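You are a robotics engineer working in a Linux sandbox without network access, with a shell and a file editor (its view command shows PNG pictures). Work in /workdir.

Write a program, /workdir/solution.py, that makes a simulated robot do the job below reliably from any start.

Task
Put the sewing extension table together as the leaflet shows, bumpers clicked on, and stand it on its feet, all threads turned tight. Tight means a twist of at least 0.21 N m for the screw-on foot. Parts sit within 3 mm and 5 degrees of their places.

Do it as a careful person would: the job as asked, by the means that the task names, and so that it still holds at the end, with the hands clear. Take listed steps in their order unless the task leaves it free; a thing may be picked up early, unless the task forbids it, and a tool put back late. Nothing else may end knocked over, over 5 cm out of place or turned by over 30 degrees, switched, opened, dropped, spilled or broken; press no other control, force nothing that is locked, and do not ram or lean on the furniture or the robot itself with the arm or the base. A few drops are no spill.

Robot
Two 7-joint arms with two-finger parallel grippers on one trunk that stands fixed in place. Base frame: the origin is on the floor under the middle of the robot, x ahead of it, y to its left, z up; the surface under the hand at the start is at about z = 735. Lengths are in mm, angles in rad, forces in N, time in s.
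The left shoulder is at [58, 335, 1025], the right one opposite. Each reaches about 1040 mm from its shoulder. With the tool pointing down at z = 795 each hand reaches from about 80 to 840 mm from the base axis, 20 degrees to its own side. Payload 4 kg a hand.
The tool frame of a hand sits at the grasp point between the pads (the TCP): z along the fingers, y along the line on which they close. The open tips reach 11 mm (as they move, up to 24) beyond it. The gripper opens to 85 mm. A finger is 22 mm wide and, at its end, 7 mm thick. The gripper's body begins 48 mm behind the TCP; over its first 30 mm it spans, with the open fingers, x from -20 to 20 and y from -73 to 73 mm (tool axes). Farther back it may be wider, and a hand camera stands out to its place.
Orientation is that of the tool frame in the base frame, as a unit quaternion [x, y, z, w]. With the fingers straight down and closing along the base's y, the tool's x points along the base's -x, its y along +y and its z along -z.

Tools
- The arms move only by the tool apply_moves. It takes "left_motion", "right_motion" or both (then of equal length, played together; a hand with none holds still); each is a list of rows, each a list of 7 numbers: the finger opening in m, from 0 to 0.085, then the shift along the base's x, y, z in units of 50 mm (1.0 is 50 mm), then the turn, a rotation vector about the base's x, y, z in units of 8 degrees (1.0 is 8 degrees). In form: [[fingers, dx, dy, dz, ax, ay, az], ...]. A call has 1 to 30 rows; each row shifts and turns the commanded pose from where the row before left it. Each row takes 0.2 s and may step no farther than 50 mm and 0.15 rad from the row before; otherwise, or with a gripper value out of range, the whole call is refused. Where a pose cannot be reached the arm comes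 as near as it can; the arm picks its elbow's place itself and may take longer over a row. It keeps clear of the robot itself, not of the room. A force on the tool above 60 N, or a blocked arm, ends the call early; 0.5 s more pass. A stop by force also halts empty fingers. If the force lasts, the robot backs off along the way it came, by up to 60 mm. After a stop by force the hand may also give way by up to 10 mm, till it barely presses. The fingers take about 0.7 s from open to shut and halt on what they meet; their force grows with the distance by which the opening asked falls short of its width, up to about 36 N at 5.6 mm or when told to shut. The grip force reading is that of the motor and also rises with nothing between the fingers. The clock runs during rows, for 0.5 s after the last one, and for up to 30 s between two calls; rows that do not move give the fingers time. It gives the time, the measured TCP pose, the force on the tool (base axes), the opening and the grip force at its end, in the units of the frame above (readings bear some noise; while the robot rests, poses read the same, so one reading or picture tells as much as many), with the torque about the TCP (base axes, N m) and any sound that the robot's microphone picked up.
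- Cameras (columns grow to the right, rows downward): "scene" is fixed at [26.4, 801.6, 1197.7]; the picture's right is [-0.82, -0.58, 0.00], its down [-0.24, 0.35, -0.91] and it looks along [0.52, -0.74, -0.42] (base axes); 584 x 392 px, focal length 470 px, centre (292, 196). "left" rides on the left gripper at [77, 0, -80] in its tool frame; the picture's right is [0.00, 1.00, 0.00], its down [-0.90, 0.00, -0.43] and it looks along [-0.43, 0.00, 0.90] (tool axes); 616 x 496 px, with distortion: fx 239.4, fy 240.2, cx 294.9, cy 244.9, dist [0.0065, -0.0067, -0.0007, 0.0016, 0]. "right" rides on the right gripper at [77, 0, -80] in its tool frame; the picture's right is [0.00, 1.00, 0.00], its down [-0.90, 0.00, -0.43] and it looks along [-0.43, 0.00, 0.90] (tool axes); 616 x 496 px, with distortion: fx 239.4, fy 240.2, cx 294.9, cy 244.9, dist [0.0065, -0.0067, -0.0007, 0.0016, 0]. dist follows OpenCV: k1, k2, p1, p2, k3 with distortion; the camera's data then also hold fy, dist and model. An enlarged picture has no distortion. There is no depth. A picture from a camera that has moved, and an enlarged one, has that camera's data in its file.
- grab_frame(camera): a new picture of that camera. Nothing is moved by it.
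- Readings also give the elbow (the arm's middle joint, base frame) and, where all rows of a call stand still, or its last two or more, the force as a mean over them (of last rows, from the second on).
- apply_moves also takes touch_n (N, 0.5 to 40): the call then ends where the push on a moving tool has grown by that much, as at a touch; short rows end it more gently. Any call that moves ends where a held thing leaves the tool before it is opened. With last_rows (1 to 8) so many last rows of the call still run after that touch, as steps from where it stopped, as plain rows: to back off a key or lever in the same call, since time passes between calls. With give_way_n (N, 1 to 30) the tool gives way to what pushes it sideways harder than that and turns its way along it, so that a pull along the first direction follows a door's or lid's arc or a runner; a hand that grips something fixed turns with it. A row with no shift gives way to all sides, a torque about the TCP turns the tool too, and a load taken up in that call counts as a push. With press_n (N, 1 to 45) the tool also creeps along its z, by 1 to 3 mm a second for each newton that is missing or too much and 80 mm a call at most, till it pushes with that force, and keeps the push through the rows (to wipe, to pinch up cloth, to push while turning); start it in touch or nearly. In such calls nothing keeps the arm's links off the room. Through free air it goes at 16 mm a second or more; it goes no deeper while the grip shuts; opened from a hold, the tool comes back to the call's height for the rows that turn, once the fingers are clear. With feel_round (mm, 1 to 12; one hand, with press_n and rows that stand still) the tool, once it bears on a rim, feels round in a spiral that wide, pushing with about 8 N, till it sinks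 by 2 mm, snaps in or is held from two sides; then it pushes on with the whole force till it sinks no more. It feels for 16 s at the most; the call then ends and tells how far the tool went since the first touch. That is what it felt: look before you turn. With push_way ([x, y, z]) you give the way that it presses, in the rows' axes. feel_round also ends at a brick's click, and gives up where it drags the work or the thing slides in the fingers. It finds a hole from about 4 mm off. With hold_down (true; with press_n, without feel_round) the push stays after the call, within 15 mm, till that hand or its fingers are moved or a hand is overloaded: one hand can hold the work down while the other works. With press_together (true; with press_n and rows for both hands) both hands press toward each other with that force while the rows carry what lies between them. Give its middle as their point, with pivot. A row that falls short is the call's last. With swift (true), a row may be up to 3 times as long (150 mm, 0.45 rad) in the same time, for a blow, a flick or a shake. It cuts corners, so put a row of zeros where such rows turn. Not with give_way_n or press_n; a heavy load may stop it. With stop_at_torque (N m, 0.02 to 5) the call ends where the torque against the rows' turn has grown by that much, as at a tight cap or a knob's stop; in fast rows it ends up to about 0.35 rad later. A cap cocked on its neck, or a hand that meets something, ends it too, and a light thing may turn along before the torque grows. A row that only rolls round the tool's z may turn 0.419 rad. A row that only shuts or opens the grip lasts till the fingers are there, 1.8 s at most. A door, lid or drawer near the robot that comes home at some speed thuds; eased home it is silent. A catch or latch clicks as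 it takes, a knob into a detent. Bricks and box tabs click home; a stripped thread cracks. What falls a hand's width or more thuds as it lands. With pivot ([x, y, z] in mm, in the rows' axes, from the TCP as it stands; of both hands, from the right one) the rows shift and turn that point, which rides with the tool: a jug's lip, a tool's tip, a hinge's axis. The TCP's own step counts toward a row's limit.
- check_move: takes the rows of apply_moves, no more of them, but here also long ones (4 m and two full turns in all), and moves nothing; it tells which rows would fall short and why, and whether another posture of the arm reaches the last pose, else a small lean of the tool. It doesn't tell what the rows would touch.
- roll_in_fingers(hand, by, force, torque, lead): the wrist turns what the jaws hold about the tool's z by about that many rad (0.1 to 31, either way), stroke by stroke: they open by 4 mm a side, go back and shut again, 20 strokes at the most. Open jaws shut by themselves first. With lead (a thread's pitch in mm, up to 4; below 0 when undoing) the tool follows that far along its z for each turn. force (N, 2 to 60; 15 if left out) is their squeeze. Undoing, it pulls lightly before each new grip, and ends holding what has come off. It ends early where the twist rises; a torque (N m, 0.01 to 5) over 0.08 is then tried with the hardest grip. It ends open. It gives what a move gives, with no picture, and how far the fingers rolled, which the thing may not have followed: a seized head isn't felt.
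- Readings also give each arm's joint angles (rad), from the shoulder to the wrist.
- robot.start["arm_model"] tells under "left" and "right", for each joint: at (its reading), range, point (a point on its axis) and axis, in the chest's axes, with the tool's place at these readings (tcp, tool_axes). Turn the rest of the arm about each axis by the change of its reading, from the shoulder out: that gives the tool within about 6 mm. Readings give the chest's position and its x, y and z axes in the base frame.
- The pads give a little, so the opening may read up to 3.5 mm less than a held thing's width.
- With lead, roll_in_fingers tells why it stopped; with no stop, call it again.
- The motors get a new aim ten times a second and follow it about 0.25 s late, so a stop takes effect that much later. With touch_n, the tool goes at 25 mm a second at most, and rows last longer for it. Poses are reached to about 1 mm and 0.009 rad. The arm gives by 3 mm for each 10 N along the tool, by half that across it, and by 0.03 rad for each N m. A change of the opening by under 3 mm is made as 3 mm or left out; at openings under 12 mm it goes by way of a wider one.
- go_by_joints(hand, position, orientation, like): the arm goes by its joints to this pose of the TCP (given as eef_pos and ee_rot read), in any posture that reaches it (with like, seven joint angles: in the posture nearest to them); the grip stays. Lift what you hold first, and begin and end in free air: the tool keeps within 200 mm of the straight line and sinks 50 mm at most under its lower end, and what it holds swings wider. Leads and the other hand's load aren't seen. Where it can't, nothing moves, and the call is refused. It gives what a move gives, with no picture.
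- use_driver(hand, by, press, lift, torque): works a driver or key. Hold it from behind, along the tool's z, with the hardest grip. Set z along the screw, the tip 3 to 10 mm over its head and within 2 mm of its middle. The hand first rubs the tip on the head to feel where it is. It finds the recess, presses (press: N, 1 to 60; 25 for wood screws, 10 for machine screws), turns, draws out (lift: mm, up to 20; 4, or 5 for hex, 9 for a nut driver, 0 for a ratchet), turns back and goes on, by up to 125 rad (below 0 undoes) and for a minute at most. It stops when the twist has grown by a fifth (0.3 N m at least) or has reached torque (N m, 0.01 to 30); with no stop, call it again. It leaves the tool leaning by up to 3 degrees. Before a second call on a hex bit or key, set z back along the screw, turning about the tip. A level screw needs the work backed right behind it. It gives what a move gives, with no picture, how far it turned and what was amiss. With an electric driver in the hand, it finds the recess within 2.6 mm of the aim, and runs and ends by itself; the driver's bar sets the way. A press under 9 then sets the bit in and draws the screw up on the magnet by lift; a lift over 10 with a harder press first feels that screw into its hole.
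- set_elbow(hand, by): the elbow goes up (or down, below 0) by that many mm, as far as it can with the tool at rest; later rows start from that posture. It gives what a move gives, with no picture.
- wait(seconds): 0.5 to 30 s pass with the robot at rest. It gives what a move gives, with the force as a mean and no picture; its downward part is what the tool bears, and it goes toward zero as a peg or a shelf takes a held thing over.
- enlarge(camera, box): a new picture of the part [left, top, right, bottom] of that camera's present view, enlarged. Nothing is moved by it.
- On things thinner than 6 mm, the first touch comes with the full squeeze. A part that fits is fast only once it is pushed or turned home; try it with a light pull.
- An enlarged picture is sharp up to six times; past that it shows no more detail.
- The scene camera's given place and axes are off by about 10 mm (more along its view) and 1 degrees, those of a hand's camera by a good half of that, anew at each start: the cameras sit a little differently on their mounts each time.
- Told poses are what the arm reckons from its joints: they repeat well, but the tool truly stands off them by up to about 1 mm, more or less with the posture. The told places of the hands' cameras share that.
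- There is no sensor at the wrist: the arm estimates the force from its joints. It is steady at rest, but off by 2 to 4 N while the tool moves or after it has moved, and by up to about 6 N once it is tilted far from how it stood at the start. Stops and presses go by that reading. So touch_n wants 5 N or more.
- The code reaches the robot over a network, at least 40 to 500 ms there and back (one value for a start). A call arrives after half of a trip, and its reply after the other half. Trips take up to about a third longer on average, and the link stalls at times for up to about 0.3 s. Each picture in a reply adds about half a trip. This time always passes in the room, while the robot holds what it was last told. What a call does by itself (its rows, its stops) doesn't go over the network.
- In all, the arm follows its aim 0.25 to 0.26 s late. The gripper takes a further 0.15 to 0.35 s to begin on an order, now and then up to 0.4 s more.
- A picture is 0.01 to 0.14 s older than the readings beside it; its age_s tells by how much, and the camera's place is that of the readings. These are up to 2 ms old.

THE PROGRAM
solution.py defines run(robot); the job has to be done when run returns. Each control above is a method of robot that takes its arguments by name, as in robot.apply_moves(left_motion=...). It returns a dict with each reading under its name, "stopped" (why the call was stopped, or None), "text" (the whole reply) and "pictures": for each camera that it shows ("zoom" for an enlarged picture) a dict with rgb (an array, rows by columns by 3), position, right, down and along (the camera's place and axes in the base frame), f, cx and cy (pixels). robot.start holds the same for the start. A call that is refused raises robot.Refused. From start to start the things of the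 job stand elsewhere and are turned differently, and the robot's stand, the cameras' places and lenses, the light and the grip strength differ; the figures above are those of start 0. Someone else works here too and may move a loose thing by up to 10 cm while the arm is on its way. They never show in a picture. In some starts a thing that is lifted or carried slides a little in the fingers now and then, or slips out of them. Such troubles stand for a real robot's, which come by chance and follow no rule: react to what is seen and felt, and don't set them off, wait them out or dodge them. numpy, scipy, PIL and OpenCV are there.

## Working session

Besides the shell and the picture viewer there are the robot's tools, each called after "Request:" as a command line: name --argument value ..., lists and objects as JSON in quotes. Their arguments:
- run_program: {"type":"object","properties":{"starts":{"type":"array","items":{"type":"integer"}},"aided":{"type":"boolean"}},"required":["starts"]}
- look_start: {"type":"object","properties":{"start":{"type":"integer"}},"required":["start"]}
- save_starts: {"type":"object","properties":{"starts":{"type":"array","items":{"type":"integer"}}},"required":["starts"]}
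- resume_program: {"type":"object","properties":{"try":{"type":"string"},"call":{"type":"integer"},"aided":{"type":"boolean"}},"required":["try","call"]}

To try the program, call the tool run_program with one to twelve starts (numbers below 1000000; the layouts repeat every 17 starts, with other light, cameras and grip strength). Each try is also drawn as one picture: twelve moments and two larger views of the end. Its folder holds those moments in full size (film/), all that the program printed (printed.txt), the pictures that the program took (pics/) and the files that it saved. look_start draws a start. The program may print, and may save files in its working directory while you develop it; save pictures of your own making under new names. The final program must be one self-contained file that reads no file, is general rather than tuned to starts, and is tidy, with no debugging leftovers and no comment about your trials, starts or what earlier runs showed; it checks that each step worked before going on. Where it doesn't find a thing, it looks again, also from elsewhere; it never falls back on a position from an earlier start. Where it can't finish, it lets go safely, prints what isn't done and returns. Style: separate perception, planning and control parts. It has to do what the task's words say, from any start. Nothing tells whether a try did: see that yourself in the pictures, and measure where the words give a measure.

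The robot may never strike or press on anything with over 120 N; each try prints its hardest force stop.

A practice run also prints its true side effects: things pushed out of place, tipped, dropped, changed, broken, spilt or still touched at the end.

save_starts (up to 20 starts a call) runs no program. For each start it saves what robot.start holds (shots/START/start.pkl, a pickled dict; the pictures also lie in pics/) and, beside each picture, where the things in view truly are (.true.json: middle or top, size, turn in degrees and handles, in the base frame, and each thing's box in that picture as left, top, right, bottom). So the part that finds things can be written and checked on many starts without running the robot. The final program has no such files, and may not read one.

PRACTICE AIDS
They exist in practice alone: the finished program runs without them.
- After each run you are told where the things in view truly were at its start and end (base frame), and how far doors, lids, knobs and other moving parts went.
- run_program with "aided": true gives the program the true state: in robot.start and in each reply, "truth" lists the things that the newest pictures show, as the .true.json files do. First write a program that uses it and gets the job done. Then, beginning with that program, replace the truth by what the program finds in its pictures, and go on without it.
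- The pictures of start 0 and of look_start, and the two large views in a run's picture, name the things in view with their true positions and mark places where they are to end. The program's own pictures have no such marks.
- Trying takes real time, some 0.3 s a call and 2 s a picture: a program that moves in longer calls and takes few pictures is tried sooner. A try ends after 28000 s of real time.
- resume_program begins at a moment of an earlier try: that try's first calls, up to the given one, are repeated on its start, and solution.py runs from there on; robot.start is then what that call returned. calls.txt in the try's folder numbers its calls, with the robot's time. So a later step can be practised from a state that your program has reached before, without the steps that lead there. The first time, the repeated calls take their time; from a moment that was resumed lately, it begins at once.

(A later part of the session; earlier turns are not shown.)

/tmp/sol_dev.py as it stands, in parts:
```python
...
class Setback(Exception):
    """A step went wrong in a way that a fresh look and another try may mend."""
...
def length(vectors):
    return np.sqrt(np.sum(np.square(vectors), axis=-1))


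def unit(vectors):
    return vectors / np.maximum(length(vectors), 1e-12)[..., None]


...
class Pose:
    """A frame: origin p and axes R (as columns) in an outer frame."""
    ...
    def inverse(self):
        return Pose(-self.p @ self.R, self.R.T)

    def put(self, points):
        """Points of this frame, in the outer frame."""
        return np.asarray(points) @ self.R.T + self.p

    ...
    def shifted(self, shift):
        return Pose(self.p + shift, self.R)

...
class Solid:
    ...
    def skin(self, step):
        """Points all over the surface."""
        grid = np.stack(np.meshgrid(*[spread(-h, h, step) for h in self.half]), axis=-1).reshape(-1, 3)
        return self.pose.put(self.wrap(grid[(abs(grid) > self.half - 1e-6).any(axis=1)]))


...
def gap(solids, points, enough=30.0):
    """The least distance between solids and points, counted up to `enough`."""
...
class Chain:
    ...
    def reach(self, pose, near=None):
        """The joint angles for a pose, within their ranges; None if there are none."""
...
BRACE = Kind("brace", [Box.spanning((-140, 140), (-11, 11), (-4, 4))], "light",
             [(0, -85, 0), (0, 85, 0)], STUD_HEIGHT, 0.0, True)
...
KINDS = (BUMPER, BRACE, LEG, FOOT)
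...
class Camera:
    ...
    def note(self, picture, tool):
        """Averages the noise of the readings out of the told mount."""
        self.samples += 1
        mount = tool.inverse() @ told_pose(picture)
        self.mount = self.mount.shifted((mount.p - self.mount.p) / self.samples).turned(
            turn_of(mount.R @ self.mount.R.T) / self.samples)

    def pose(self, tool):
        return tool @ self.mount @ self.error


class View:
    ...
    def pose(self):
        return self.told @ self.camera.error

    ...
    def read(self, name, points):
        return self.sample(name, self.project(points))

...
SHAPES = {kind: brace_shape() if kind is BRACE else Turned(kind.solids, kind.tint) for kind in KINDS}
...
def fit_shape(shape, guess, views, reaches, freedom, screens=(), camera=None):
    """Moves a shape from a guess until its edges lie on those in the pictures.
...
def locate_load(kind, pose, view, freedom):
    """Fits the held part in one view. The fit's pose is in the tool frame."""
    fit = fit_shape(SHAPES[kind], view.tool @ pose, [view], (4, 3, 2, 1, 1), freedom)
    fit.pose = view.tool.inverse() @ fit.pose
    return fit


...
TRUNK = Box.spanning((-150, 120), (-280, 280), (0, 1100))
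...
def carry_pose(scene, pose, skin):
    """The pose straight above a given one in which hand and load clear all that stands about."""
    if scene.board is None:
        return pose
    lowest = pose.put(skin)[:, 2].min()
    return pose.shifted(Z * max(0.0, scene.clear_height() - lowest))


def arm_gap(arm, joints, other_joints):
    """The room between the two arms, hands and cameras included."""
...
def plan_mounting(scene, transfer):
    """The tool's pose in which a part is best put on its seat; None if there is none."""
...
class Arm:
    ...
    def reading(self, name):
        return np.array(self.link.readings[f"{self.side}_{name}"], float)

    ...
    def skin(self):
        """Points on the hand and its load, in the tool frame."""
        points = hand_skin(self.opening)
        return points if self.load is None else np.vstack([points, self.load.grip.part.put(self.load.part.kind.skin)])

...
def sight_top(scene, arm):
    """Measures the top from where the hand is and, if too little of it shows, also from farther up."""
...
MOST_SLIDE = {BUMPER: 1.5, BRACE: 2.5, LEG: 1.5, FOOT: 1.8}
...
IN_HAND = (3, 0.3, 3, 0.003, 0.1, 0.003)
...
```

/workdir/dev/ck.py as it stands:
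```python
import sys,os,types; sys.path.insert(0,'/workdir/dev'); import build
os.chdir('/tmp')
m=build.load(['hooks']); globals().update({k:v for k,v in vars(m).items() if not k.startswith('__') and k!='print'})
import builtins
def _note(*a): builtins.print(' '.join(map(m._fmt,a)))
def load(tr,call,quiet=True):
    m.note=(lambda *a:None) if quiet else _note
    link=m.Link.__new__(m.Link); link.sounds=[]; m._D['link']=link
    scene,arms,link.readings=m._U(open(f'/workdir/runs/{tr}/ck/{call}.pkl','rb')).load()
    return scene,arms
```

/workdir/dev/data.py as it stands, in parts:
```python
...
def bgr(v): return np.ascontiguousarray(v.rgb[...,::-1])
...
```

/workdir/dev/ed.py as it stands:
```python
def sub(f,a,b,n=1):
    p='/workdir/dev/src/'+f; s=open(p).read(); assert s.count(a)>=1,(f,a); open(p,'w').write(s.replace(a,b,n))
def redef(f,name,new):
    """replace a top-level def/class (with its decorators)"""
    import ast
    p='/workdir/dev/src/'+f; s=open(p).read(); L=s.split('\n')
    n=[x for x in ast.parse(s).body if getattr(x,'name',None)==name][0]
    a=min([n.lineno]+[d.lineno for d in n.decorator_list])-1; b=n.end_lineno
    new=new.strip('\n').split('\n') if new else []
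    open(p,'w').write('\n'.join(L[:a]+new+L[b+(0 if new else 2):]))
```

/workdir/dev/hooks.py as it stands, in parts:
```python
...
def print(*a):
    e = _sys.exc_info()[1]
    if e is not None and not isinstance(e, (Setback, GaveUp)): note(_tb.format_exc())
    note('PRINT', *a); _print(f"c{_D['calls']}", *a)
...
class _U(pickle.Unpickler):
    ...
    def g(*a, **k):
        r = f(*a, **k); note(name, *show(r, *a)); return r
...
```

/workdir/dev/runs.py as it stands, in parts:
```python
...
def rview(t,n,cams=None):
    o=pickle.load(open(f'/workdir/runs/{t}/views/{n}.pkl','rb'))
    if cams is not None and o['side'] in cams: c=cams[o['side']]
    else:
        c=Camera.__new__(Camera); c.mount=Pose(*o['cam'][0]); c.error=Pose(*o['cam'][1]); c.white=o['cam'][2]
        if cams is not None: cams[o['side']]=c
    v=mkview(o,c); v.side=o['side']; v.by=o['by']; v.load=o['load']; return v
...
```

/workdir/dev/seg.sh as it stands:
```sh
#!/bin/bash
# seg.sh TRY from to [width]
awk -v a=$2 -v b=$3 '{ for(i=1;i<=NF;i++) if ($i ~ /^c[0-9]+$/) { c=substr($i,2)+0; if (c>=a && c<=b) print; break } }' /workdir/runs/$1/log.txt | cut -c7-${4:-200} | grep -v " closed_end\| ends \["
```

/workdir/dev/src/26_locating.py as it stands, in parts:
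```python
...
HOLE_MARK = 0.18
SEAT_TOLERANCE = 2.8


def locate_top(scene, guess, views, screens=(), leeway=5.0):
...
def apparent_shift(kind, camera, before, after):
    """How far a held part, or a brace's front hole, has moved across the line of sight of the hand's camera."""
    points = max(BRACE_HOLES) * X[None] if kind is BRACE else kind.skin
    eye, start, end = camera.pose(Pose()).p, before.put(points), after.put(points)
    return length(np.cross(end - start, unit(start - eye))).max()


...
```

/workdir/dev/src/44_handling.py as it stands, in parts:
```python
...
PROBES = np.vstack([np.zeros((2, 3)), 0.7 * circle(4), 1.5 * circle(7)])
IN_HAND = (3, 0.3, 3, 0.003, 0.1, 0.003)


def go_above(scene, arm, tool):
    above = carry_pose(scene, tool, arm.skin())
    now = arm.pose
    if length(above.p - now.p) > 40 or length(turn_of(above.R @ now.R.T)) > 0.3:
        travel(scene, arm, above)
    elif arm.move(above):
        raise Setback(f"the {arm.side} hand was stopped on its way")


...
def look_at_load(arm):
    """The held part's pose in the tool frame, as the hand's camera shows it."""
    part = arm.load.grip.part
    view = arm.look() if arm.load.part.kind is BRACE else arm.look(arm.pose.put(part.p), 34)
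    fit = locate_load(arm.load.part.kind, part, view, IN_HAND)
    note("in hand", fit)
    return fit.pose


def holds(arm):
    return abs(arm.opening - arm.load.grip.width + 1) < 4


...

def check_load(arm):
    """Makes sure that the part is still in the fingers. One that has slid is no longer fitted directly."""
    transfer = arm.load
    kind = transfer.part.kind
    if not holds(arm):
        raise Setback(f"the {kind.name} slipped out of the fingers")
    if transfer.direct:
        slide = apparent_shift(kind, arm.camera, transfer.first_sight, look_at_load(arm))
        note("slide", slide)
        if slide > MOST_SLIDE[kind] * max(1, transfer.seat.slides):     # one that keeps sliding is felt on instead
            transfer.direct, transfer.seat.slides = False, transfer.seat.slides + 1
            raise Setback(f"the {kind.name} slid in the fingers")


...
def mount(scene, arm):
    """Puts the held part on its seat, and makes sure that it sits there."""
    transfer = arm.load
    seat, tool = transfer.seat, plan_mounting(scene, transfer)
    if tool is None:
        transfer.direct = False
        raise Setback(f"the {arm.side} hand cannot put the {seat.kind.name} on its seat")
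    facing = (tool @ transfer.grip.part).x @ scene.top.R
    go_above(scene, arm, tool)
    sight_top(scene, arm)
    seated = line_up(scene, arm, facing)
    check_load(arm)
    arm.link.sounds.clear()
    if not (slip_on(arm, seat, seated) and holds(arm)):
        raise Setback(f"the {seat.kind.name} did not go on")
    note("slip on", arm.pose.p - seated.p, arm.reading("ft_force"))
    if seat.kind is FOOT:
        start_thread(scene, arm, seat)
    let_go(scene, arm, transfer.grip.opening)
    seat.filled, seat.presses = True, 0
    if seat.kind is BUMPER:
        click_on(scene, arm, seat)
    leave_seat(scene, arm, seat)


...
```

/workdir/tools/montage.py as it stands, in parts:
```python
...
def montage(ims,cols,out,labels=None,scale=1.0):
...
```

View /workdir/view/v.png

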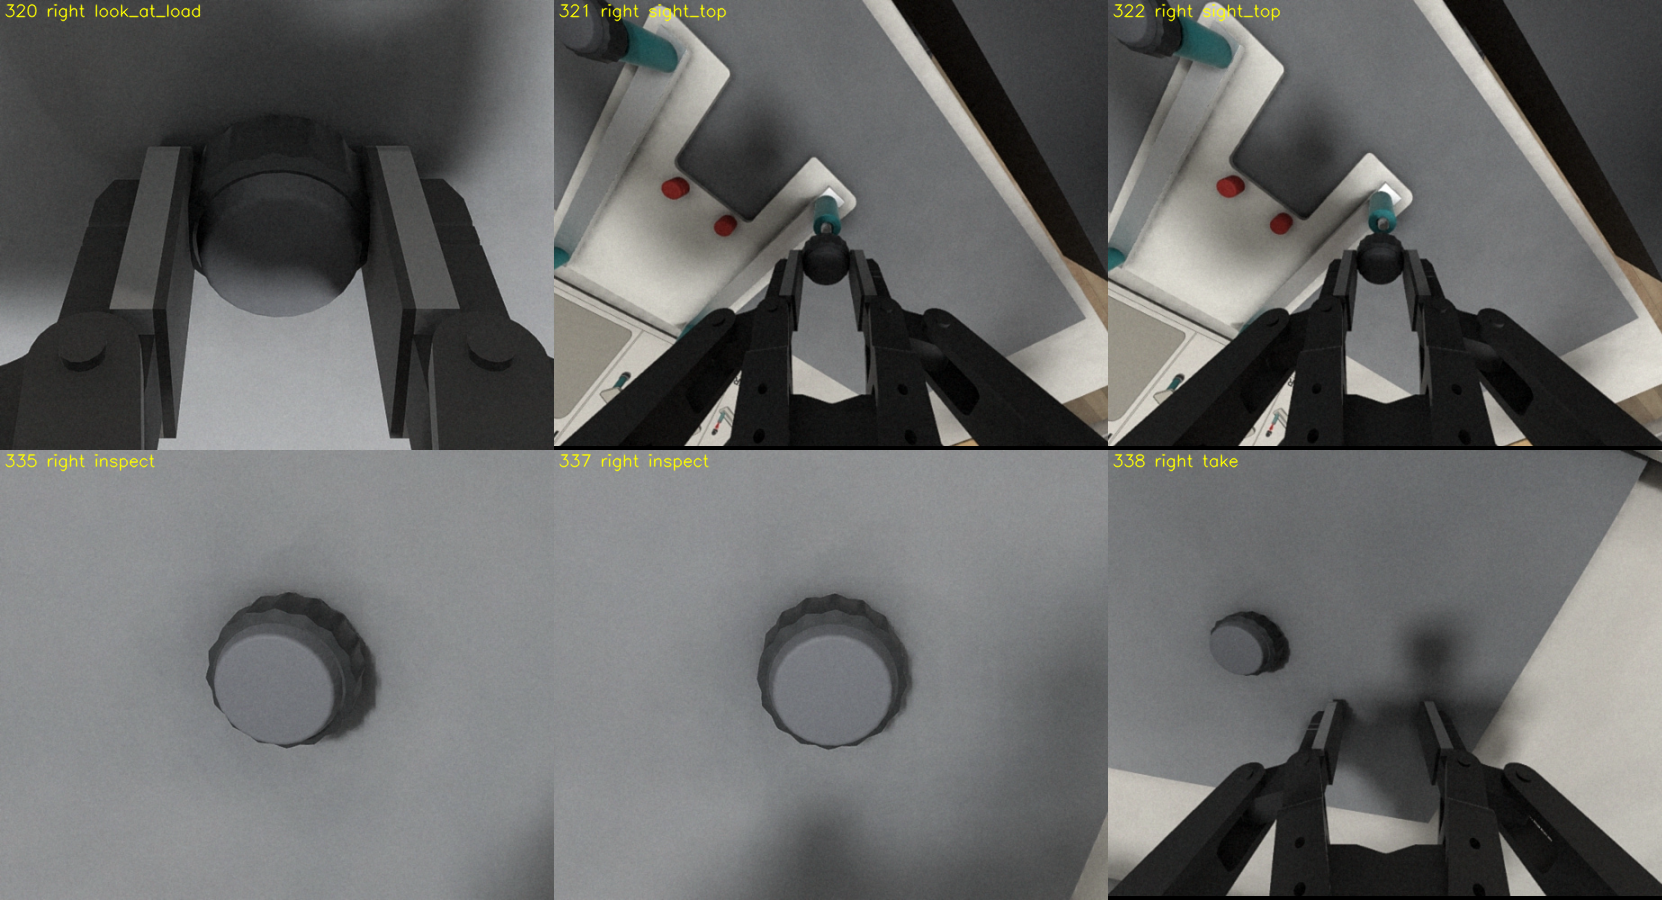

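```bash
cd /workdir && cat > /tmp/p314.py <<'EOF'
exec(open('/workdir/dev/ck.py').read())
np.set_printoptions(precision=2,suppress=True)
for t,cs in (('031_start314',(896,902,908)),('031_start318',(720,726))):
  for c in cs:
    try: scene,arms=load(t,c)
    except Exception as e: print(t,c,e); continue
    for arm in arms:
        print(t,c,arm.side,arm.pose.p,'x',arm.pose.x,'z',arm.pose.z,'q',arm.joints,'elbow',arm.reading('elbow'),'F',arm.reading('ft_force'))
    arm=[a for a in arms if a.load][0]
    tool=plan_mounting(scene,arm.load)
    print('  plan',tool.p,tool.x,arm.chain.reach(tool),arm.chain.reach(carry_pose(scene,tool,arm.skin())),'gap',arm_gap(arm,arm.joints,arm.other.joints), arm_gap(arm,arm.chain.reach(tool),arm.other.joints),'trunk',gap([TRUNK],tool.put(arm.skin())))
print(arm.chain.low,arm.chain.high)
EOF
python3 /tmp/p314.py; dev/seg.sh 031_start318 700 735
```

```text
031_start314 896 left [ 282.   516.  1019.9] x [-0. -1.  0.] z [-0. -0. -1.] q [-0.76 -0.   -0.05  1.95 -0.    1.19  2.28] elbow [  55.1  333.  1446. ] F [-1.4 -0.3 -1.5]
031_start314 896 right [ 432.3 -251.   873.9] x [-0.26 -0.97 -0.  ] z [ 0.  0. -1.] q [ 0.23  0.4   0.04  1.99 -0.03  0.75 -2.01] elbow [ 220.  -296.9 1412. ] F [ 0.6  0.4 -1.1]
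  plan [336.68 127.79 828.24] [-0.71 -0.71  0.  ] [ 1.02  0.75 -0.    1.48 -0.    0.9   2.9 ] [ 1.02  0.69 -0.    1.44 -0.    1.01  2.9 ] gap 545.7976935745166 209.329223076713 trunk 30.0
031_start314 902 left [ 282.   516.  1019.9] x [-0. -1.  0.] z [-0. -0. -1.] q [-0.76 -0.   -0.05  1.95 -0.    1.19  2.28] elbow [  55.1  333.1 1445.8] F [-1.5  0.1 -1.3]
031_start314 902 right [336.9 127.9 872.1] x [-0.71 -0.71 -0.  ] z [-0.    0.01 -1.  ] q [ 0.97  0.69 -0.09  1.44  0.06  1.    2.85] elbow [ 216.  -112.  1348.9] F [ 0.  -0.2  0.6]
  plan [337.13 127.54 828.84] [-0.71 -0.71  0.  ] [ 1.02  0.75 -0.    1.48 -0.    0.91  2.9 ] [ 1.02  0.69  0.    1.44 -0.    1.01  2.9 ] gap 210.24744826744194 209.81147299600855 trunk 30.0
031_start314 908 left [ 282.  516. 1020.] x [-0. -1.  0.] z [-0. -0. -1.] q [-0.76 -0.01 -0.05  1.95 -0.    1.19  2.28] elbow [  55.  332. 1446.] F [-1.5 -0.1 -1.6]
031_start314 908 right [331.8 125.2 871.1] x [-0.7  -0.72 -0.  ] z [ 0.01  0.   -1.  ] q [ 0.97  0.69 -0.1   1.46  0.09  0.99  2.84] elbow [ 215.  -112.8 1351. ] F [0.8 0.9 0.6]
  plan [331.83 125.47 828.76] [-0.71 -0.71  0.  ] [ 1.03  0.74 -0.    1.5  -0.    0.9   2.9 ] [ 1.03  0.68  0.    1.46 -0.    1.01  2.9 ] gap 205.88391935735865 206.7286609894129 trunk 30.0
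031_start318 720 left [526.1 174.5 875.6] x [-0.7   0.71  0.  ] z [-0.  0. -1.] q [ 0.39  0.6   0.12  1.6  -0.08  0.94 -2.6 ] elbow [ 282.9  243.2 1371. ] F [ 3.9 -0.1  0. ]
031_start318 720 right [ 341.9 -398.  1019.8] x [ 0.  1. -0.] z [-0.  0. -1.] q [-0.18 -0.    0.06  1.95  0.    1.2   1.81] elbow [  57.9 -335.  1446.1] F [-0.8 -0.5  0.8]
  plan [526.07 176.7  831.14] [-0.87  0.5   0.  ] [ 0.31  0.67 -0.    1.65  0.    0.82 -2.93] [ 0.31  0.6   0.    1.61  0.    0.94 -2.93] gap 445.3748374200328 447.5055298763888 trunk 30.0
031_start318 726 left [530.1 175.3 873.2] x [-0.86  0.51 -0.  ] z [ 0.  0. -1.] q [ 0.45  0.61  0.2   1.61 -0.14  0.93 -2.81] elbow [ 281.1  229.8 1369. ] F [ 1.5  0.4 -0.7]
031_start318 726 right [ 341.9 -398.  1019.8] x [ 0.  1. -0.] z [-0.  0. -1.] q [-0.18 -0.    0.06  1.95  0.    1.2   1.81] elbow [  57.9 -335.  1446.1] F [-0.4 -0.2  0.8]
  plan [530.18 176.08 830.46] [-0.87  0.5   0.  ] [ 0.31  0.68 -0.    1.64  0.    0.83 -2.93] [ 0.31  0.61  0.    1.59  0.    0.94 -2.93] gap 445.9968277337233 448.3071720620344 trunk 30.0
[-2.95 -2.1  -2.95  0.3  -2.95 -1.96 -2.93] [2.95 2.1  2.95 2.47 2.95 1.96 2.93]
1252.2 c702 v245   stopped apply_moves stopped in row 5 (left hand): the force on the tool changed by as much as was asked; the commanded pose now li
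1252.2 c702 v245 probe [0.94 1.17 0.  ] -5.46 [ 0.56 -0.93  5.46]
1255.2 c705 v245   stopped apply_moves stopped in row 4 (left hand): the force on the tool changed by as much as was asked; the commanded pose now li
1255.2 c705 v245 probe [-0.33  1.46  0.  ] -5.36 [0.76 0.87 5.36]
1258.3 c708 v245   stopped apply_moves stopped in row 5 (left hand): the force on the tool changed by as much as was asked; the commanded pose now li
1258.3 c708 v245 probe [-1.35  0.65  0.  ] -5.46 [0.06 1.07 5.46]
1261.4 c711 v245   stopped apply_moves stopped in row 5 (left hand): the force on the tool changed by as much as was asked; the commanded pose now li
1261.4 c711 v245 probe [-1.35 -0.65  0.  ] -5.36 [-0.04  0.77  5.36]
1264.6 c714 v245   stopped apply_moves stopped in row 5 (left hand): the force on the tool changed by as much as was asked; the commanded pose now li
1264.6 c714 v245 probe [-0.33 -1.46  0.  ] -5.46 [ 0.46 -0.23  5.46]
1267.7 c717 v245   stopped apply_moves stopped in row 5 (left hand): the force on the tool changed by as much as was asked; the commanded pose now li
1267.7 c717 v245 probe [ 0.94 -1.17  0.  ] -5.36 [ 0.96 -1.03  5.36]
1267.7 c717 v245 PRINT Trying again: the foot did not go on.
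1271.8 c720 v245 CHECKPOINT xxoooooo....
1273.4 c722 v246 top <[441.06  53.88 750.53] tilt [-0. -0.] m1.00 c13.5 n378 d0.27> [ 2.71  0.38 -0.68] -0.65
1275.7 c723 v246 PRINT Trying again: the foot met something above its seat.
1280.0 c726 v246 CHECKPOINT xxoooooo....
1286.9 c728 v246   stopped apply_moves stopped in row 6 (left hand): the force on the tool changed by as much as was asked; the commanded pose now li
```

```bash
cd /workdir && dev/seg.sh 031_start318 655 690 | grep -v "line up" | head -30; cat > /tmp/crop.py <<'EOF'
import sys; sys.path.insert(0,'/workdir/dev')
from runs import *
ims=[];labs=[]
for a in sys.argv[1:]:
    t,n=a.split(':'); v=rview(t,int(n)); im=bgr(v)
    if im.shape[1]==616 and v.by!='look_at_load': im=im[220:350,230:370]
    im=cv2.resize(im,(420,390),interpolation=cv2.INTER_CUBIC); im=(255*(im/255.)**0.6).astype(np.uint8); ims.append(im); labs.append(f'{t[-3:]} {n} {v.by}')
montage(ims,4,'/workdir/view/v.png',labs,1.0)
EOF
python3 /tmp/crop.py 031_start314:304 031_start314:321 031_start314:322 031_start314:320 031_start318:240 031_start318:243 031_start318:244 031_start318:245
```

```text
1191.1 c659 v237 examine P[418.97 433.12 753.19] z[ 0. -0.  1.] yaw 0.00 moved [ 0.15 -0.39 -0.16]
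1200.0 c663 v238 taken [ 0.79 -0.04  0.26] 28.90
1200.0 c664 v239 in hand <[ 0.26  0.04 18.41] tilt [-0.    0.56] m0.85 c5.9 n29 d1.13>
1202.4 c665 v239 CHECKPOINT xxoooooo....
1218.9 c667 v239 DROP foot hover P[518.79 175.18 826.17] z[-0. -0.  1.] yaw 134.72 seat [520.5  174.5  812.64]
1222.9 c670 v239   sounds [] 28.90
1222.9 c671 v240 in hand <[ 2.21  0.04 18.03] tilt [-0.   -0.69] m0.47 c1.7 n16 d2.78>
1222.9 c671 v240 slide 1.68
1224.2 c673 v241 top <[437.3   56.28 750.34] tilt [-0. -0.] m0.99 c13.1 n370 d0.34> [3.   5.95 0.7 ] -0.00
1226.7 c674 v241   stopped apply_moves stopped in row 3 (left hand): the force on the tool changed by as much as was asked; the commanded pose now li
1226.7 c675 v242 top <[437.55  54.55 751.21] tilt [-0. -0.] m0.95 c10.9 n268 d0.34> [ 0.25 -1.72  0.87] -0.10
1227.6 c677 v243 top <[437.58  54.08 751.08] tilt [-0. -0.] m0.95 c10.5 n267 d0.32> [ 0.03 -0.47 -0.13] -0.14
1228.6 c679 v244 top <[438.35  53.5  751.21] tilt [-0. -0.] m0.87 c8.9 n241 d0.36> [ 0.77 -0.58  0.12] -0.14
1228.6 c680 v245 in hand <[ 2.04  0.09 16.34] tilt [-0.   -0.31] m0.44 c1.4 n14 d2.41>
1228.6 c680 v245 slide 0.52
1230.4 c681 v245   stopped apply_moves stopped in row 4 (left hand): the force on the tool changed by as much as was asked; the commanded pose now li
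1230.4 c681 v245 probe [0. 0. 0.] -5.86 [-0.14 -0.13  5.86]
1233.5 c684 v245   stopped apply_moves stopped in row 5 (left hand): the force on the tool changed by as much as was asked; the commanded pose now li
1233.5 c684 v245 probe [0. 0. 0.] -5.76 [-0.14 -0.23  5.76]
1236.6 c687 v245   stopped apply_moves stopped in row 5 (left hand): the force on the tool changed by as much as was asked; the commanded pose now li
1236.6 c687 v245 probe [0.7 0.  0. ] -5.46 [ 0.96 -0.23  5.46]
1239.7 c690 v245   stopped apply_moves stopped in row 5 (left hand): the force on the tool changed by as much as was asked; the commanded pose now li
1239.7 c690 v245 probe [0.  0.7 0. ] -5.46 [0.76 0.27 5.46]
```

View /workdir/view/v.png

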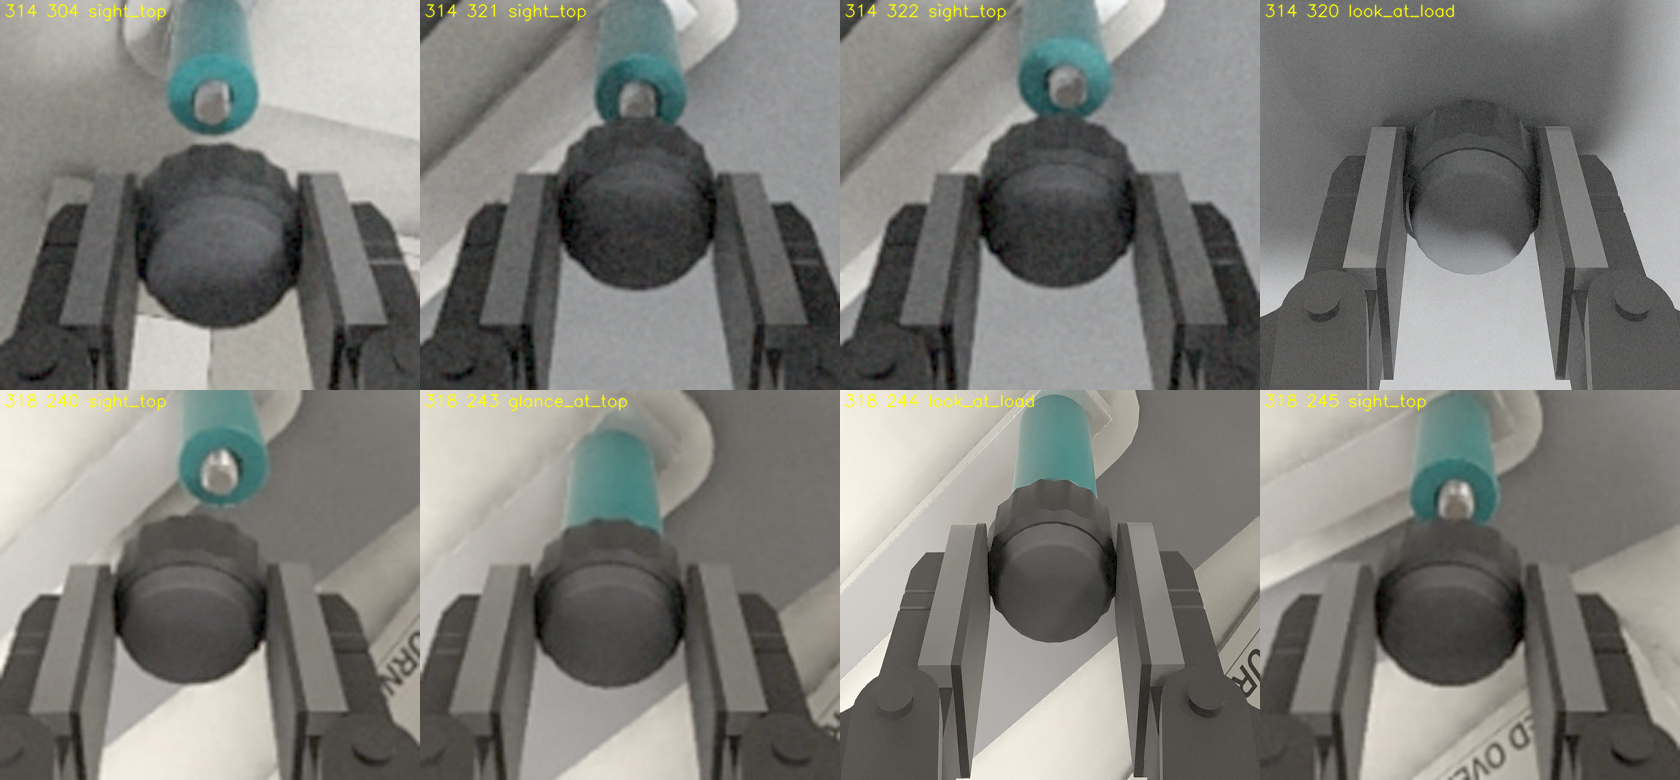

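```bash
cd /workdir && cat > /tmp/inhand.py <<'EOF'
import sys,re,glob; sys.path.insert(0,'/workdir/dev')
from runs import *
S.note=lambda *a:None
K={k.name:k for k in KINDS}
out=[]
ts=[f.split('/')[3] for f in sorted(glob.glob('/workdir/runs/0[23]*/log.txt'))]
ts=[t for t in ts if t[:3] in('020','021','023','030','031')][int(sys.argv[1])::2]
for t in ts:
    L=open(f'/workdir/runs/{t}/log.txt').read().split('\n'); first=None
    for i,l in enumerate(L):
        if ' in hand ' not in l: continue
        n=int(l.split()[3][1:])-1
        try: v=rview(t,n)
        except Exception as e: print(t,n,e); continue
        kind=K[v.load[0]]; g=Pose(v.load[1],v.load[2])
        if kind is BRACE: continue
        fits=[locate_load(kind,g.shifted(d*Z),v,IN_HAND) for d in (0,5,10)]
        rec=[(f.pose.p,f.pose.R,f.match,f.contrast,f.count) for f in fits]
        if ' taken ' in L[i-1]: first=(n,rec)
        elif first:
            nxt=[x for x in L[i+1:i+40] if 'PRINT' in x or 'slip on' in x or 'probe' in x][:1]
            out.append((t,kind.name,first[0],n,first[1],rec,v.camera.pose(Pose()).p,nxt[0][24:120] if nxt else ''))
pickle.dump(out,open(f'/tmp/inhand{sys.argv[1]}.pkl','wb'))
EOF
(python3 /tmp/inhand.py 0 & python3 /tmp/inhand.py 1; wait) 2>&1 | tail -5
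cat > /tmp/inhand2.py <<'EOF'
import sys; sys.path.insert(0,'/workdir/dev')
from runs import *
K={k.name:k for k in KINDS}
R=pickle.load(open('/tmp/inhand0.pkl','rb'))+pickle.load(open('/tmp/inhand1.pkl','rb'))
def sh(kind,eye,a,b):
    s,e=Pose(a[0],a[1]).put(kind.skin),Pose(b[0],b[1]).put(kind.skin); return length(np.cross(e-s,unit(s-eye))).max()
mer=lambda r:r[2]*r[3]**.25
print(len(R))
for t,k,n0,n,a,b,eye,nxt in R:
    s=[sh(K[k],eye,a[0],x) for x in b]; j=int(np.argmax([mer(x) for x in b]))
    lim=MOST_SLIDE[K[k]]
    if max(s[0],s[j])>lim or b[0][2]<0.6:
        print(t[:3],t[9:],k,n,'m0',round(a[0][2],2),'shifts',np.round(s,1),'match',np.round([x[2] for x in b],2),'merit',np.round([mer(x) for x in b],2),j,nxt[:60])
EOF
python3 /tmp/inhand2.py
```

```text
399
023 51 bumper 45 m0 1.0 shifts [2.3 3.1 3.4] match [0.54 1.   1.  ] merit [0.66 1.63 1.62] 1 INT Trying again: the bumper slid in the fingers.
023 51 foot 187 m0 0.83 shifts [3.8 3.7 3.8] match [0.72 0.82 0.79] merit [1.2  1.51 1.44] 1 RINT Trying again: the foot slid in the fingers.
030 300 leg 172 m0 1.0 shifts [5.  4.6 4.9] match [1. 1. 1.] merit [1.56 1.55 1.55] 0 RINT Trying again: the leg slid in the fingers.
030 300 foot 343 m0 0.85 shifts [2.3 1.7 1.6] match [0.69 0.65 0.68] merit [1.08 0.95 1.01] 0 RINT Trying again: the foot slid in the fingers.
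030 300 foot 379 m0 0.58 shifts [1.1 1.4 5.6] match [0.47 0.57 0.21] merit [0.64 0.84 0.14] 1 probe [0. 0. 0.] 0.37 [ 0.85 -0.14 -0.37]
030 304 foot 222 m0 0.89 shifts [2.9 3.  3.1] match [0.85 0.94 0.97] merit [1.48 1.7  1.77] 2 RINT Trying again: the foot slid in the fingers.
030 310 leg 233 m0 1.0 shifts [6.6 5.9 5.8] match [1. 1. 1.] merit [1.49 1.49 1.48] 0 RINT Trying again: the top is not in sight.
031 308 leg 176 m0 1.0 shifts [4.  3.5 3.9] match [1. 1. 1.] merit [1.42 1.41 1.39] 0 RINT Trying again: the leg slid in the fingers.
031 316 leg 170 m0 1.0 shifts [2.8 5.7 5.7] match [0.71 1.   1.  ] merit [0.86 1.52 1.51] 1 RINT Trying again: the leg slid in the fingers.
031 316 foot 362 m0 0.86 shifts [2.1 2.6 4.9] match [0.88 0.28 0.53] merit [1.73 0.2  0.54] 0 RINT Trying again: the foot slid in the fingers.
031 319 leg 157 m0 1.0 shifts [4.7 4.2 9.3] match [1.   1.   0.72] merit [1.49 1.49 0.9 ] 0 RINT Trying again: the leg slid in the fingers.
031 319 foot 323 m0 0.71 shifts [0.9 0.8 5. ] match [0.5  0.63 0.26] merit [0.81 1.11 0.22] 1 robe [0. 0. 0.] 1.49 [-0.4   0.21 -1.49]
031 319 foot 334 m0 0.51 shifts [0.7 0.7 3.4] match [0.59 0.69 0.32] merit [0.96 1.19 0.29] 1 robe [0. 0. 0.] 0.26 [ 0.42  0.13 -0.26]
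021 52 bumper 43 m0 0.96 shifts [1.7 1.6 1.9] match [1. 1. 1.] merit [1.65 1.65 1.62] 0 INT Trying again: the bumper slid in the fingers.
023 61 foot 197 m0 0.8 shifts [2.1 2.  3.6] match [0.7  0.72 0.37] merit [1.16 1.22 0.33] 1 RINT Trying again: the foot slid in the fingers.
023 61 foot 261 m0 0.97 shifts [4.  3.7 3.5] match [0.91 0.91 1.  ] merit [1.7  1.72 1.97] 2 RINT Trying again: the foot slid in the fingers.
023 61 foot 283 m0 0.94 shifts [1.1 0.3 4.4] match [0.59 0.8  0.49] merit [0.93 1.46 0.5 ] 1 robe [0. 0. 0.] 1.00 [-0.25  0.67 -1.  ]
023 65 foot 184 m0 0.78 shifts [2.3 2.6 2.6] match [0.88 0.94 0.91] merit [1.64 1.82 1.73] 1 RINT Trying again: the foot slid in the fingers.
030 303 foot 232 m0 0.75 shifts [0.7 0.6 4.4] match [0.56 0.79 0.47] merit [0.86 1.36 0.47] 1 robe [0. 0. 0.] 1.01 [-0.32  0.26 -1.01]
030 305 foot 376 m0 0.67 shifts [2.6 4.1 5. ] match [0.36 0.31 0.37] merit [0.39 0.29 0.39] 2 PRINT Trying again: the foot slid in the fingers.
030 305 foot 397 m0 0.74 shifts [0.7 0.9 4.1] match [0.48 0.57 0.29] merit [0.7  0.89 0.25] 1 probe [0. 0. 0.] 0.28 [ 1.29  0.01 -0.28]
030 305 foot 424 m0 0.81 shifts [1.1 1.4 4.7] match [0.53 0.7  0.31] merit [0.8  1.22 0.3 ] 1 probe [0. 0. 0.] -0.17 [0.91 0.23 0.17]
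030 307 leg 179 m0 1.0 shifts [2.4 2.9 6. ] match [1.   1.   0.77] merit [1.57 1.56 1.04] 0 RINT Trying again: the leg slid in the fingers.
031 315 bumper 53 m0 0.96 shifts [2.2 2.6 6.7] match [1. 1. 0.] merit [1.64 1.64 0.  ] 0 INT Trying again: the bumper slid in the fingers.
031 318 foot 239 m0 0.88 shifts [1.7 3.6 3.6] match [0.47 0.81 0.95] merit [0.54 1.39 1.73] 2 robe [0. 0. 0.] -5.86 [-0.14 -0.13  5.86]
031 318 foot 244 m0 0.88 shifts [0.5 3.9 3.8] match [0.44 0.61 0.97] merit [0.48 0.92 1.78] 2 robe [0. 0. 0.] -5.86 [-0.14 -0.13  5.86]
031 323 leg 150 m0 0.64 shifts [5.7 4.7 4.8] match [1. 1. 1.] merit [1.58 1.58 1.58] 0 RINT Trying again: the leg slid in the fingers.
```

```bash
cd /workdir && python3 - <<'EOF'
import sys; sys.path.insert(0,'dev')
from ed import *
redef('26_locating.py','locate_load','''
def locate_load(kind, pose, view):
    """The pose in the tool frame of a held part, which may have slid toward the finger tips."""
    fits = [fit_shape(SHAPES[kind], view.tool @ pose.shifted(slide * Z), [view], (4, 3, 2, 1, 1), IN_HAND)
            for slide in (0, 5, 10)]
    fit = max(fits, key=merit)
    fit.pose = view.tool.inverse() @ fit.pose
    note("in hand", fit)
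    return fit.pose
''')
sub('26_locating.py','SEAT_TOLERANCE = 2.8\n','SEAT_TOLERANCE = 2.8\nIN_HAND = (3, 0.3, 3, 0.003, 0.1, 0.003)\n')
sub('44_handling.py','IN_HAND = (3, 0.3, 3, 0.003, 0.1, 0.003)\n','')
sub('44_handling.py','''    fit = locate_load(arm.load.part.kind, part, view, IN_HAND)
    note("in hand", fit)
    return fit.pose
''','''    return locate_load(arm.load.part.kind, part, view)
''')
redef('44_handling.py','check_load','''
def check_load(arm, leeway=1.0):
    """Makes sure that the part is still in the fingers. One that has slid is no longer fitted directly."""
    transfer = arm.load
    kind, seat = transfer.part.kind, transfer.seat
    if not holds(arm):
        raise Setback(f"the {kind.name} slipped out of the fingers")
    if transfer.direct:
        slide = apparent_shift(kind, arm.camera, transfer.first_sight, look_at_load(arm))
        note("slide", slide)
        if slide > MOST_SLIDE[kind] * max(leeway, seat.slides):     # one that keeps sliding is felt on instead
            transfer.direct, seat.slides = False, seat.slides + 1
            raise Setback(f"the {kind.name} slid in the fingers")
''')
sub('44_handling.py','''    go_above(scene, arm, tool)
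    sight_top(scene, arm)
    seated = line_up''','''    go_above(scene, arm, tool)
    check_load(arm, leeway=1.5)
    sight_top(scene, arm)
    seated = line_up''')
EOF
grep -n "locate_load\|IN_HAND" dev/src/*.py | cut -c1-120
cat > /tmp/inhand3.py <<'EOF'
import sys,re,glob; sys.path.insert(0,'/workdir/dev')
from runs import *
S.note=lambda *a:None
K={k.name:k for k in KINDS}
ts=[f.split('/')[3] for f in sorted(glob.glob('/workdir/runs/0[23]*/log.txt'))]
res={k:[] for k in K}
for t in [t for t in ts if t[:3] in('020','021','023','030','031')]:
    L=open(f'/workdir/runs/{t}/log.txt').read().split('\n'); first=None
    for i,l in enumerate(L):
        if ' in hand ' not in l: continue
        n=int(l.split()[3][1:])-1
        v=rview(t,n); kind=K[v.load[0]]
        if kind is not BRACE: continue
        p=locate_load(kind,Pose(v.load[1],v.load[2]),v)
        if ' taken ' in L[i-1]: first=p
        else: res[kind.name].append((round(apparent_shift(kind,v.camera,first,p),2),t,n))
r=sorted(res['brace'],reverse=True); print(len(r),r[:12])
EOF
python3 /tmp/inhand3.py; dev/seg.sh 031_start316 215 385 | grep -v "line up\|CHECKP" | cut -c1-190
```

```text
dev/src/26_locating.py:7:IN_HAND = (3, 0.3, 3, 0.003, 0.1, 0.003)
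dev/src/26_locating.py:107:def locate_load(kind, pose, view):
dev/src/26_locating.py:109:    fits = [fit_shape(SHAPES[kind], view.tool @ pose.shifted(slide * Z), [view], (4, 3, 2, 1,
dev/src/44_handling.py:34:    return locate_load(arm.load.part.kind, part, view)
87 [(np.float64(2.2), '021_start42', 99), (np.float64(1.45), '023_start54', 73), (np.float64(1.25), '031_start316', 138), (np.float64(0.73), '023_start62', 87), (np.float64(0.67), '021_start52', 99), (np.float64(0.67), '020_start39', 55), (np.float64(0.61), '021_start52', 105), (np.float64(0.6), '023_start61', 61), (np.float64(0.59), '030_start306', 157), (np.float64(0.59), '021_start43', 69), (np.float64(0.54), '030_start306', 163), (np.float64(0.53), '021_start49', 71)]
 446.7 c216 v80 DROP brace transit P[435.42 255.5  853.93] z[-0.   -0.01  1.  ] yaw 40.35 seat [395.67 151.05 753.5 ]
 451.2 c219 v80   sounds ['heard: snap'] 0.00
 451.2 c219 v80 PRINT Trying again: the brace slipped out of the fingers.
 505.3 c250 v92 top <[480.25 151.79 749.58] tilt [0. 0.] m0.95 c24.0 n1753 d0.13> [-0.43  0.64  0.08] 0.00
 505.3 c250 v92 list_loose_parts leg[619. 572. 758.] leg[ 396. -200.  767.] leg[679.  11. 746.] leg[378. 478. 767.] brace[327.  72. 748.] brace[420. 275. 755.] foot[406. 574. 744.] foot[509.
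 505.3 c250 v92 plan_next left brace P[420.37 275.12 754.64] z[-0.03  0.04  1.  ] yaw 51.09 direct [ 0. 85.  4.] tool P[439.22 298.47 776.14] z[ 0.  0. -1.] yaw 51.09 slack 8.0
 541.8 c257 v95 examine P[420.32 274.4  753.81] z[0. 0. 1.] yaw 51.29 moved [-0.06 -0.73 -0.83]
 549.5 c261 v96 taken [ 0.56  0.81 -0.15] 22.10
 549.5 c262 v97 in hand <[-29.09   0.14  22.85] tilt [0.   0.08] m0.81 c14.3 n103 d0.57>
 555.3 c265 v97 DROP brace hover P[563.73 149.36 821.55] z[ 0. -0.  1.] yaw 89.60 seat [565.25 151.9  753.81]
 559.5 c268 v97   sounds ['heard: snap'] 0.00
 559.5 c268 v97 PRINT Trying again: the brace slipped out of the fingers.
 615.2 c298 v108 top <[480.3  151.58 749.48] tilt [-0.  0.] m0.93 c20.5 n1522 d0.15> [ 0.05 -0.22 -0.32] -0.06
 615.2 c298 v108 list_loose_parts leg[679.  12. 746.] leg[619. 572. 758.] leg[378. 478. 767.] leg[ 396. -200.  767.] brace[327.  71. 748.] brace[564. 155. 786.] foot[406. 574. 744.] foot[509
 615.2 c298 v108 plan_next left brace P[563.71 154.8  785.75] z[-0.09  0.22  0.97] yaw 89.26 shift [  0. -85.   4.] tool P[561.71 159.6  806.51] z[ 0.09 -0.22 -0.97] yaw -90.74 slack 8.0
 644.4 c305 v111 examine P[563.88 154.67 786.28] z[-0.16  0.22  0.96] yaw 89.41 moved [ 0.17 -0.13  0.54]
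 655.0 c309 v112 taken [-0.67  0.47 -0.74] 22.10
 655.0 c310 v113 in hand <[-1.4  -0.   23.21] tilt [-0.   -1.37] m0.94 c18.5 n97 d2.37>
 666.5 c313 v113   stopped apply_moves stopped in row 8 (left hand): the force on the tool changed by as much as was asked; the commanded pose now li
 669.2 c315 v113 plan_next left brace P[480.   374.89 747.6 ] z[0. 0. 1.] yaw -179.98 direct [  0. -85.   4.] tool P[510.   374.91 769.1 ] z[ 0.  0. -1.] yaw 0.02 slack 8.0
 673.4 c321 v116 examine P[480.71 374.77 752.93] z[-0. -0.  1.] yaw -179.56 moved [ 0.71 -0.12  5.33]
 679.1 c323 v116   stopped apply_moves stopped in row 6 (left hand): the force on the tool changed by as much as was asked; the commanded pose now li
 679.1 c323 v116 PRINT Trying again: the fingers met something on their way to the brace.
 731.4 c355 v128 top <[480.07 153.33 749.14] tilt [ 0. -0.] m0.07 c0.0 n138 d0.41> [-0.23  1.75  0.04] 0.11
 731.4 c355 v128 top <[474.89 153.09 749.2 ] tilt [-0.  0.] m0.06 c0.0 n127 d0.43> [-5.41  1.51  0.1 ] 3.37
 731.4 c355 v128 top <[492.04 305.47 749.5 ] tilt [-0.  0.] m0.96 c22.3 n1564 d0.13> [ 0.12 -0.24  0.4 ] -0.02
 731.4 c355 v128 list_loose_parts leg[619. 572. 758.] leg[ 396. -200.  767.] leg[378. 478. 767.] leg[679.  12. 746.] brace[327.  72. 748.] brace[481. 373. 753.] foot[406. 574. 744.] foot[ 55
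 731.4 c355 v128 plan_next left brace P[480.91 373.33 753.15] z[-0.    0.01  1.  ] yaw -0.08 direct [  0. -85.   4.] tool P[480.91 373.33 774.65] z[ 0.  0. -1.] yaw -0.08 slack 8.0
 762.1 c362 v131 examine P[481.31 372.57 753.7 ] z[ 0. -0.  1.] yaw -0.09 moved [ 0.4  -0.76  0.55]
 769.3 c366 v132 taken [ 0.17 -0.55  0.47] 22.10
 769.3 c367 v133 in hand <[-0.2   0.12 21.66] tilt [0.  0.1] m0.90 c9.7 n93 d2.45>
 773.2 c370 v134 top <[491.56 304.81 750.03] tilt [ 0. -0.] m1.00 c19.5 n192 d0.42> [-0.48 -0.65  0.33] 0.20
 775.5 c372 v135 top <[491.38 304.96 749.91] tilt [ 0. -0.] m1.00 c17.8 n222 d0.22> [-0.18  0.15 -0.12] -0.04
 776.5 c374 v136 top <[491.46 304.87 749.94] tilt [ 0. -0.] m1.00 c17.4 n217 d0.22> [ 0.08 -0.09  0.03] -0.03
 777.7 c376 v137 top <[491.24 304.88 749.92] tilt [ 0. -0.] m1.00 c18.0 n221 d0.22> [-0.22  0.02 -0.02] -0.01
 778.8 c378 v138 top <[491.43 305.13 749.95] tilt [ 0. -0.] m1.00 c18.1 n221 d0.22> [0.19 0.24 0.04] 0.01
 779.8 c380 v139 in hand <[-0.21  0.01 23.13] tilt [-0.   -0.41] m0.98 c12.6 n100 d2.41>
 779.8 c380 v139 slide 1.64
 782.2 c381 v139 probe [0. 0. 0.] 5.32 [ 0.03  0.23 -5.32]
 786.4 c383 v139 slip on [-0.47  0.13 -0.02] [0.  0.4 0.5]
```

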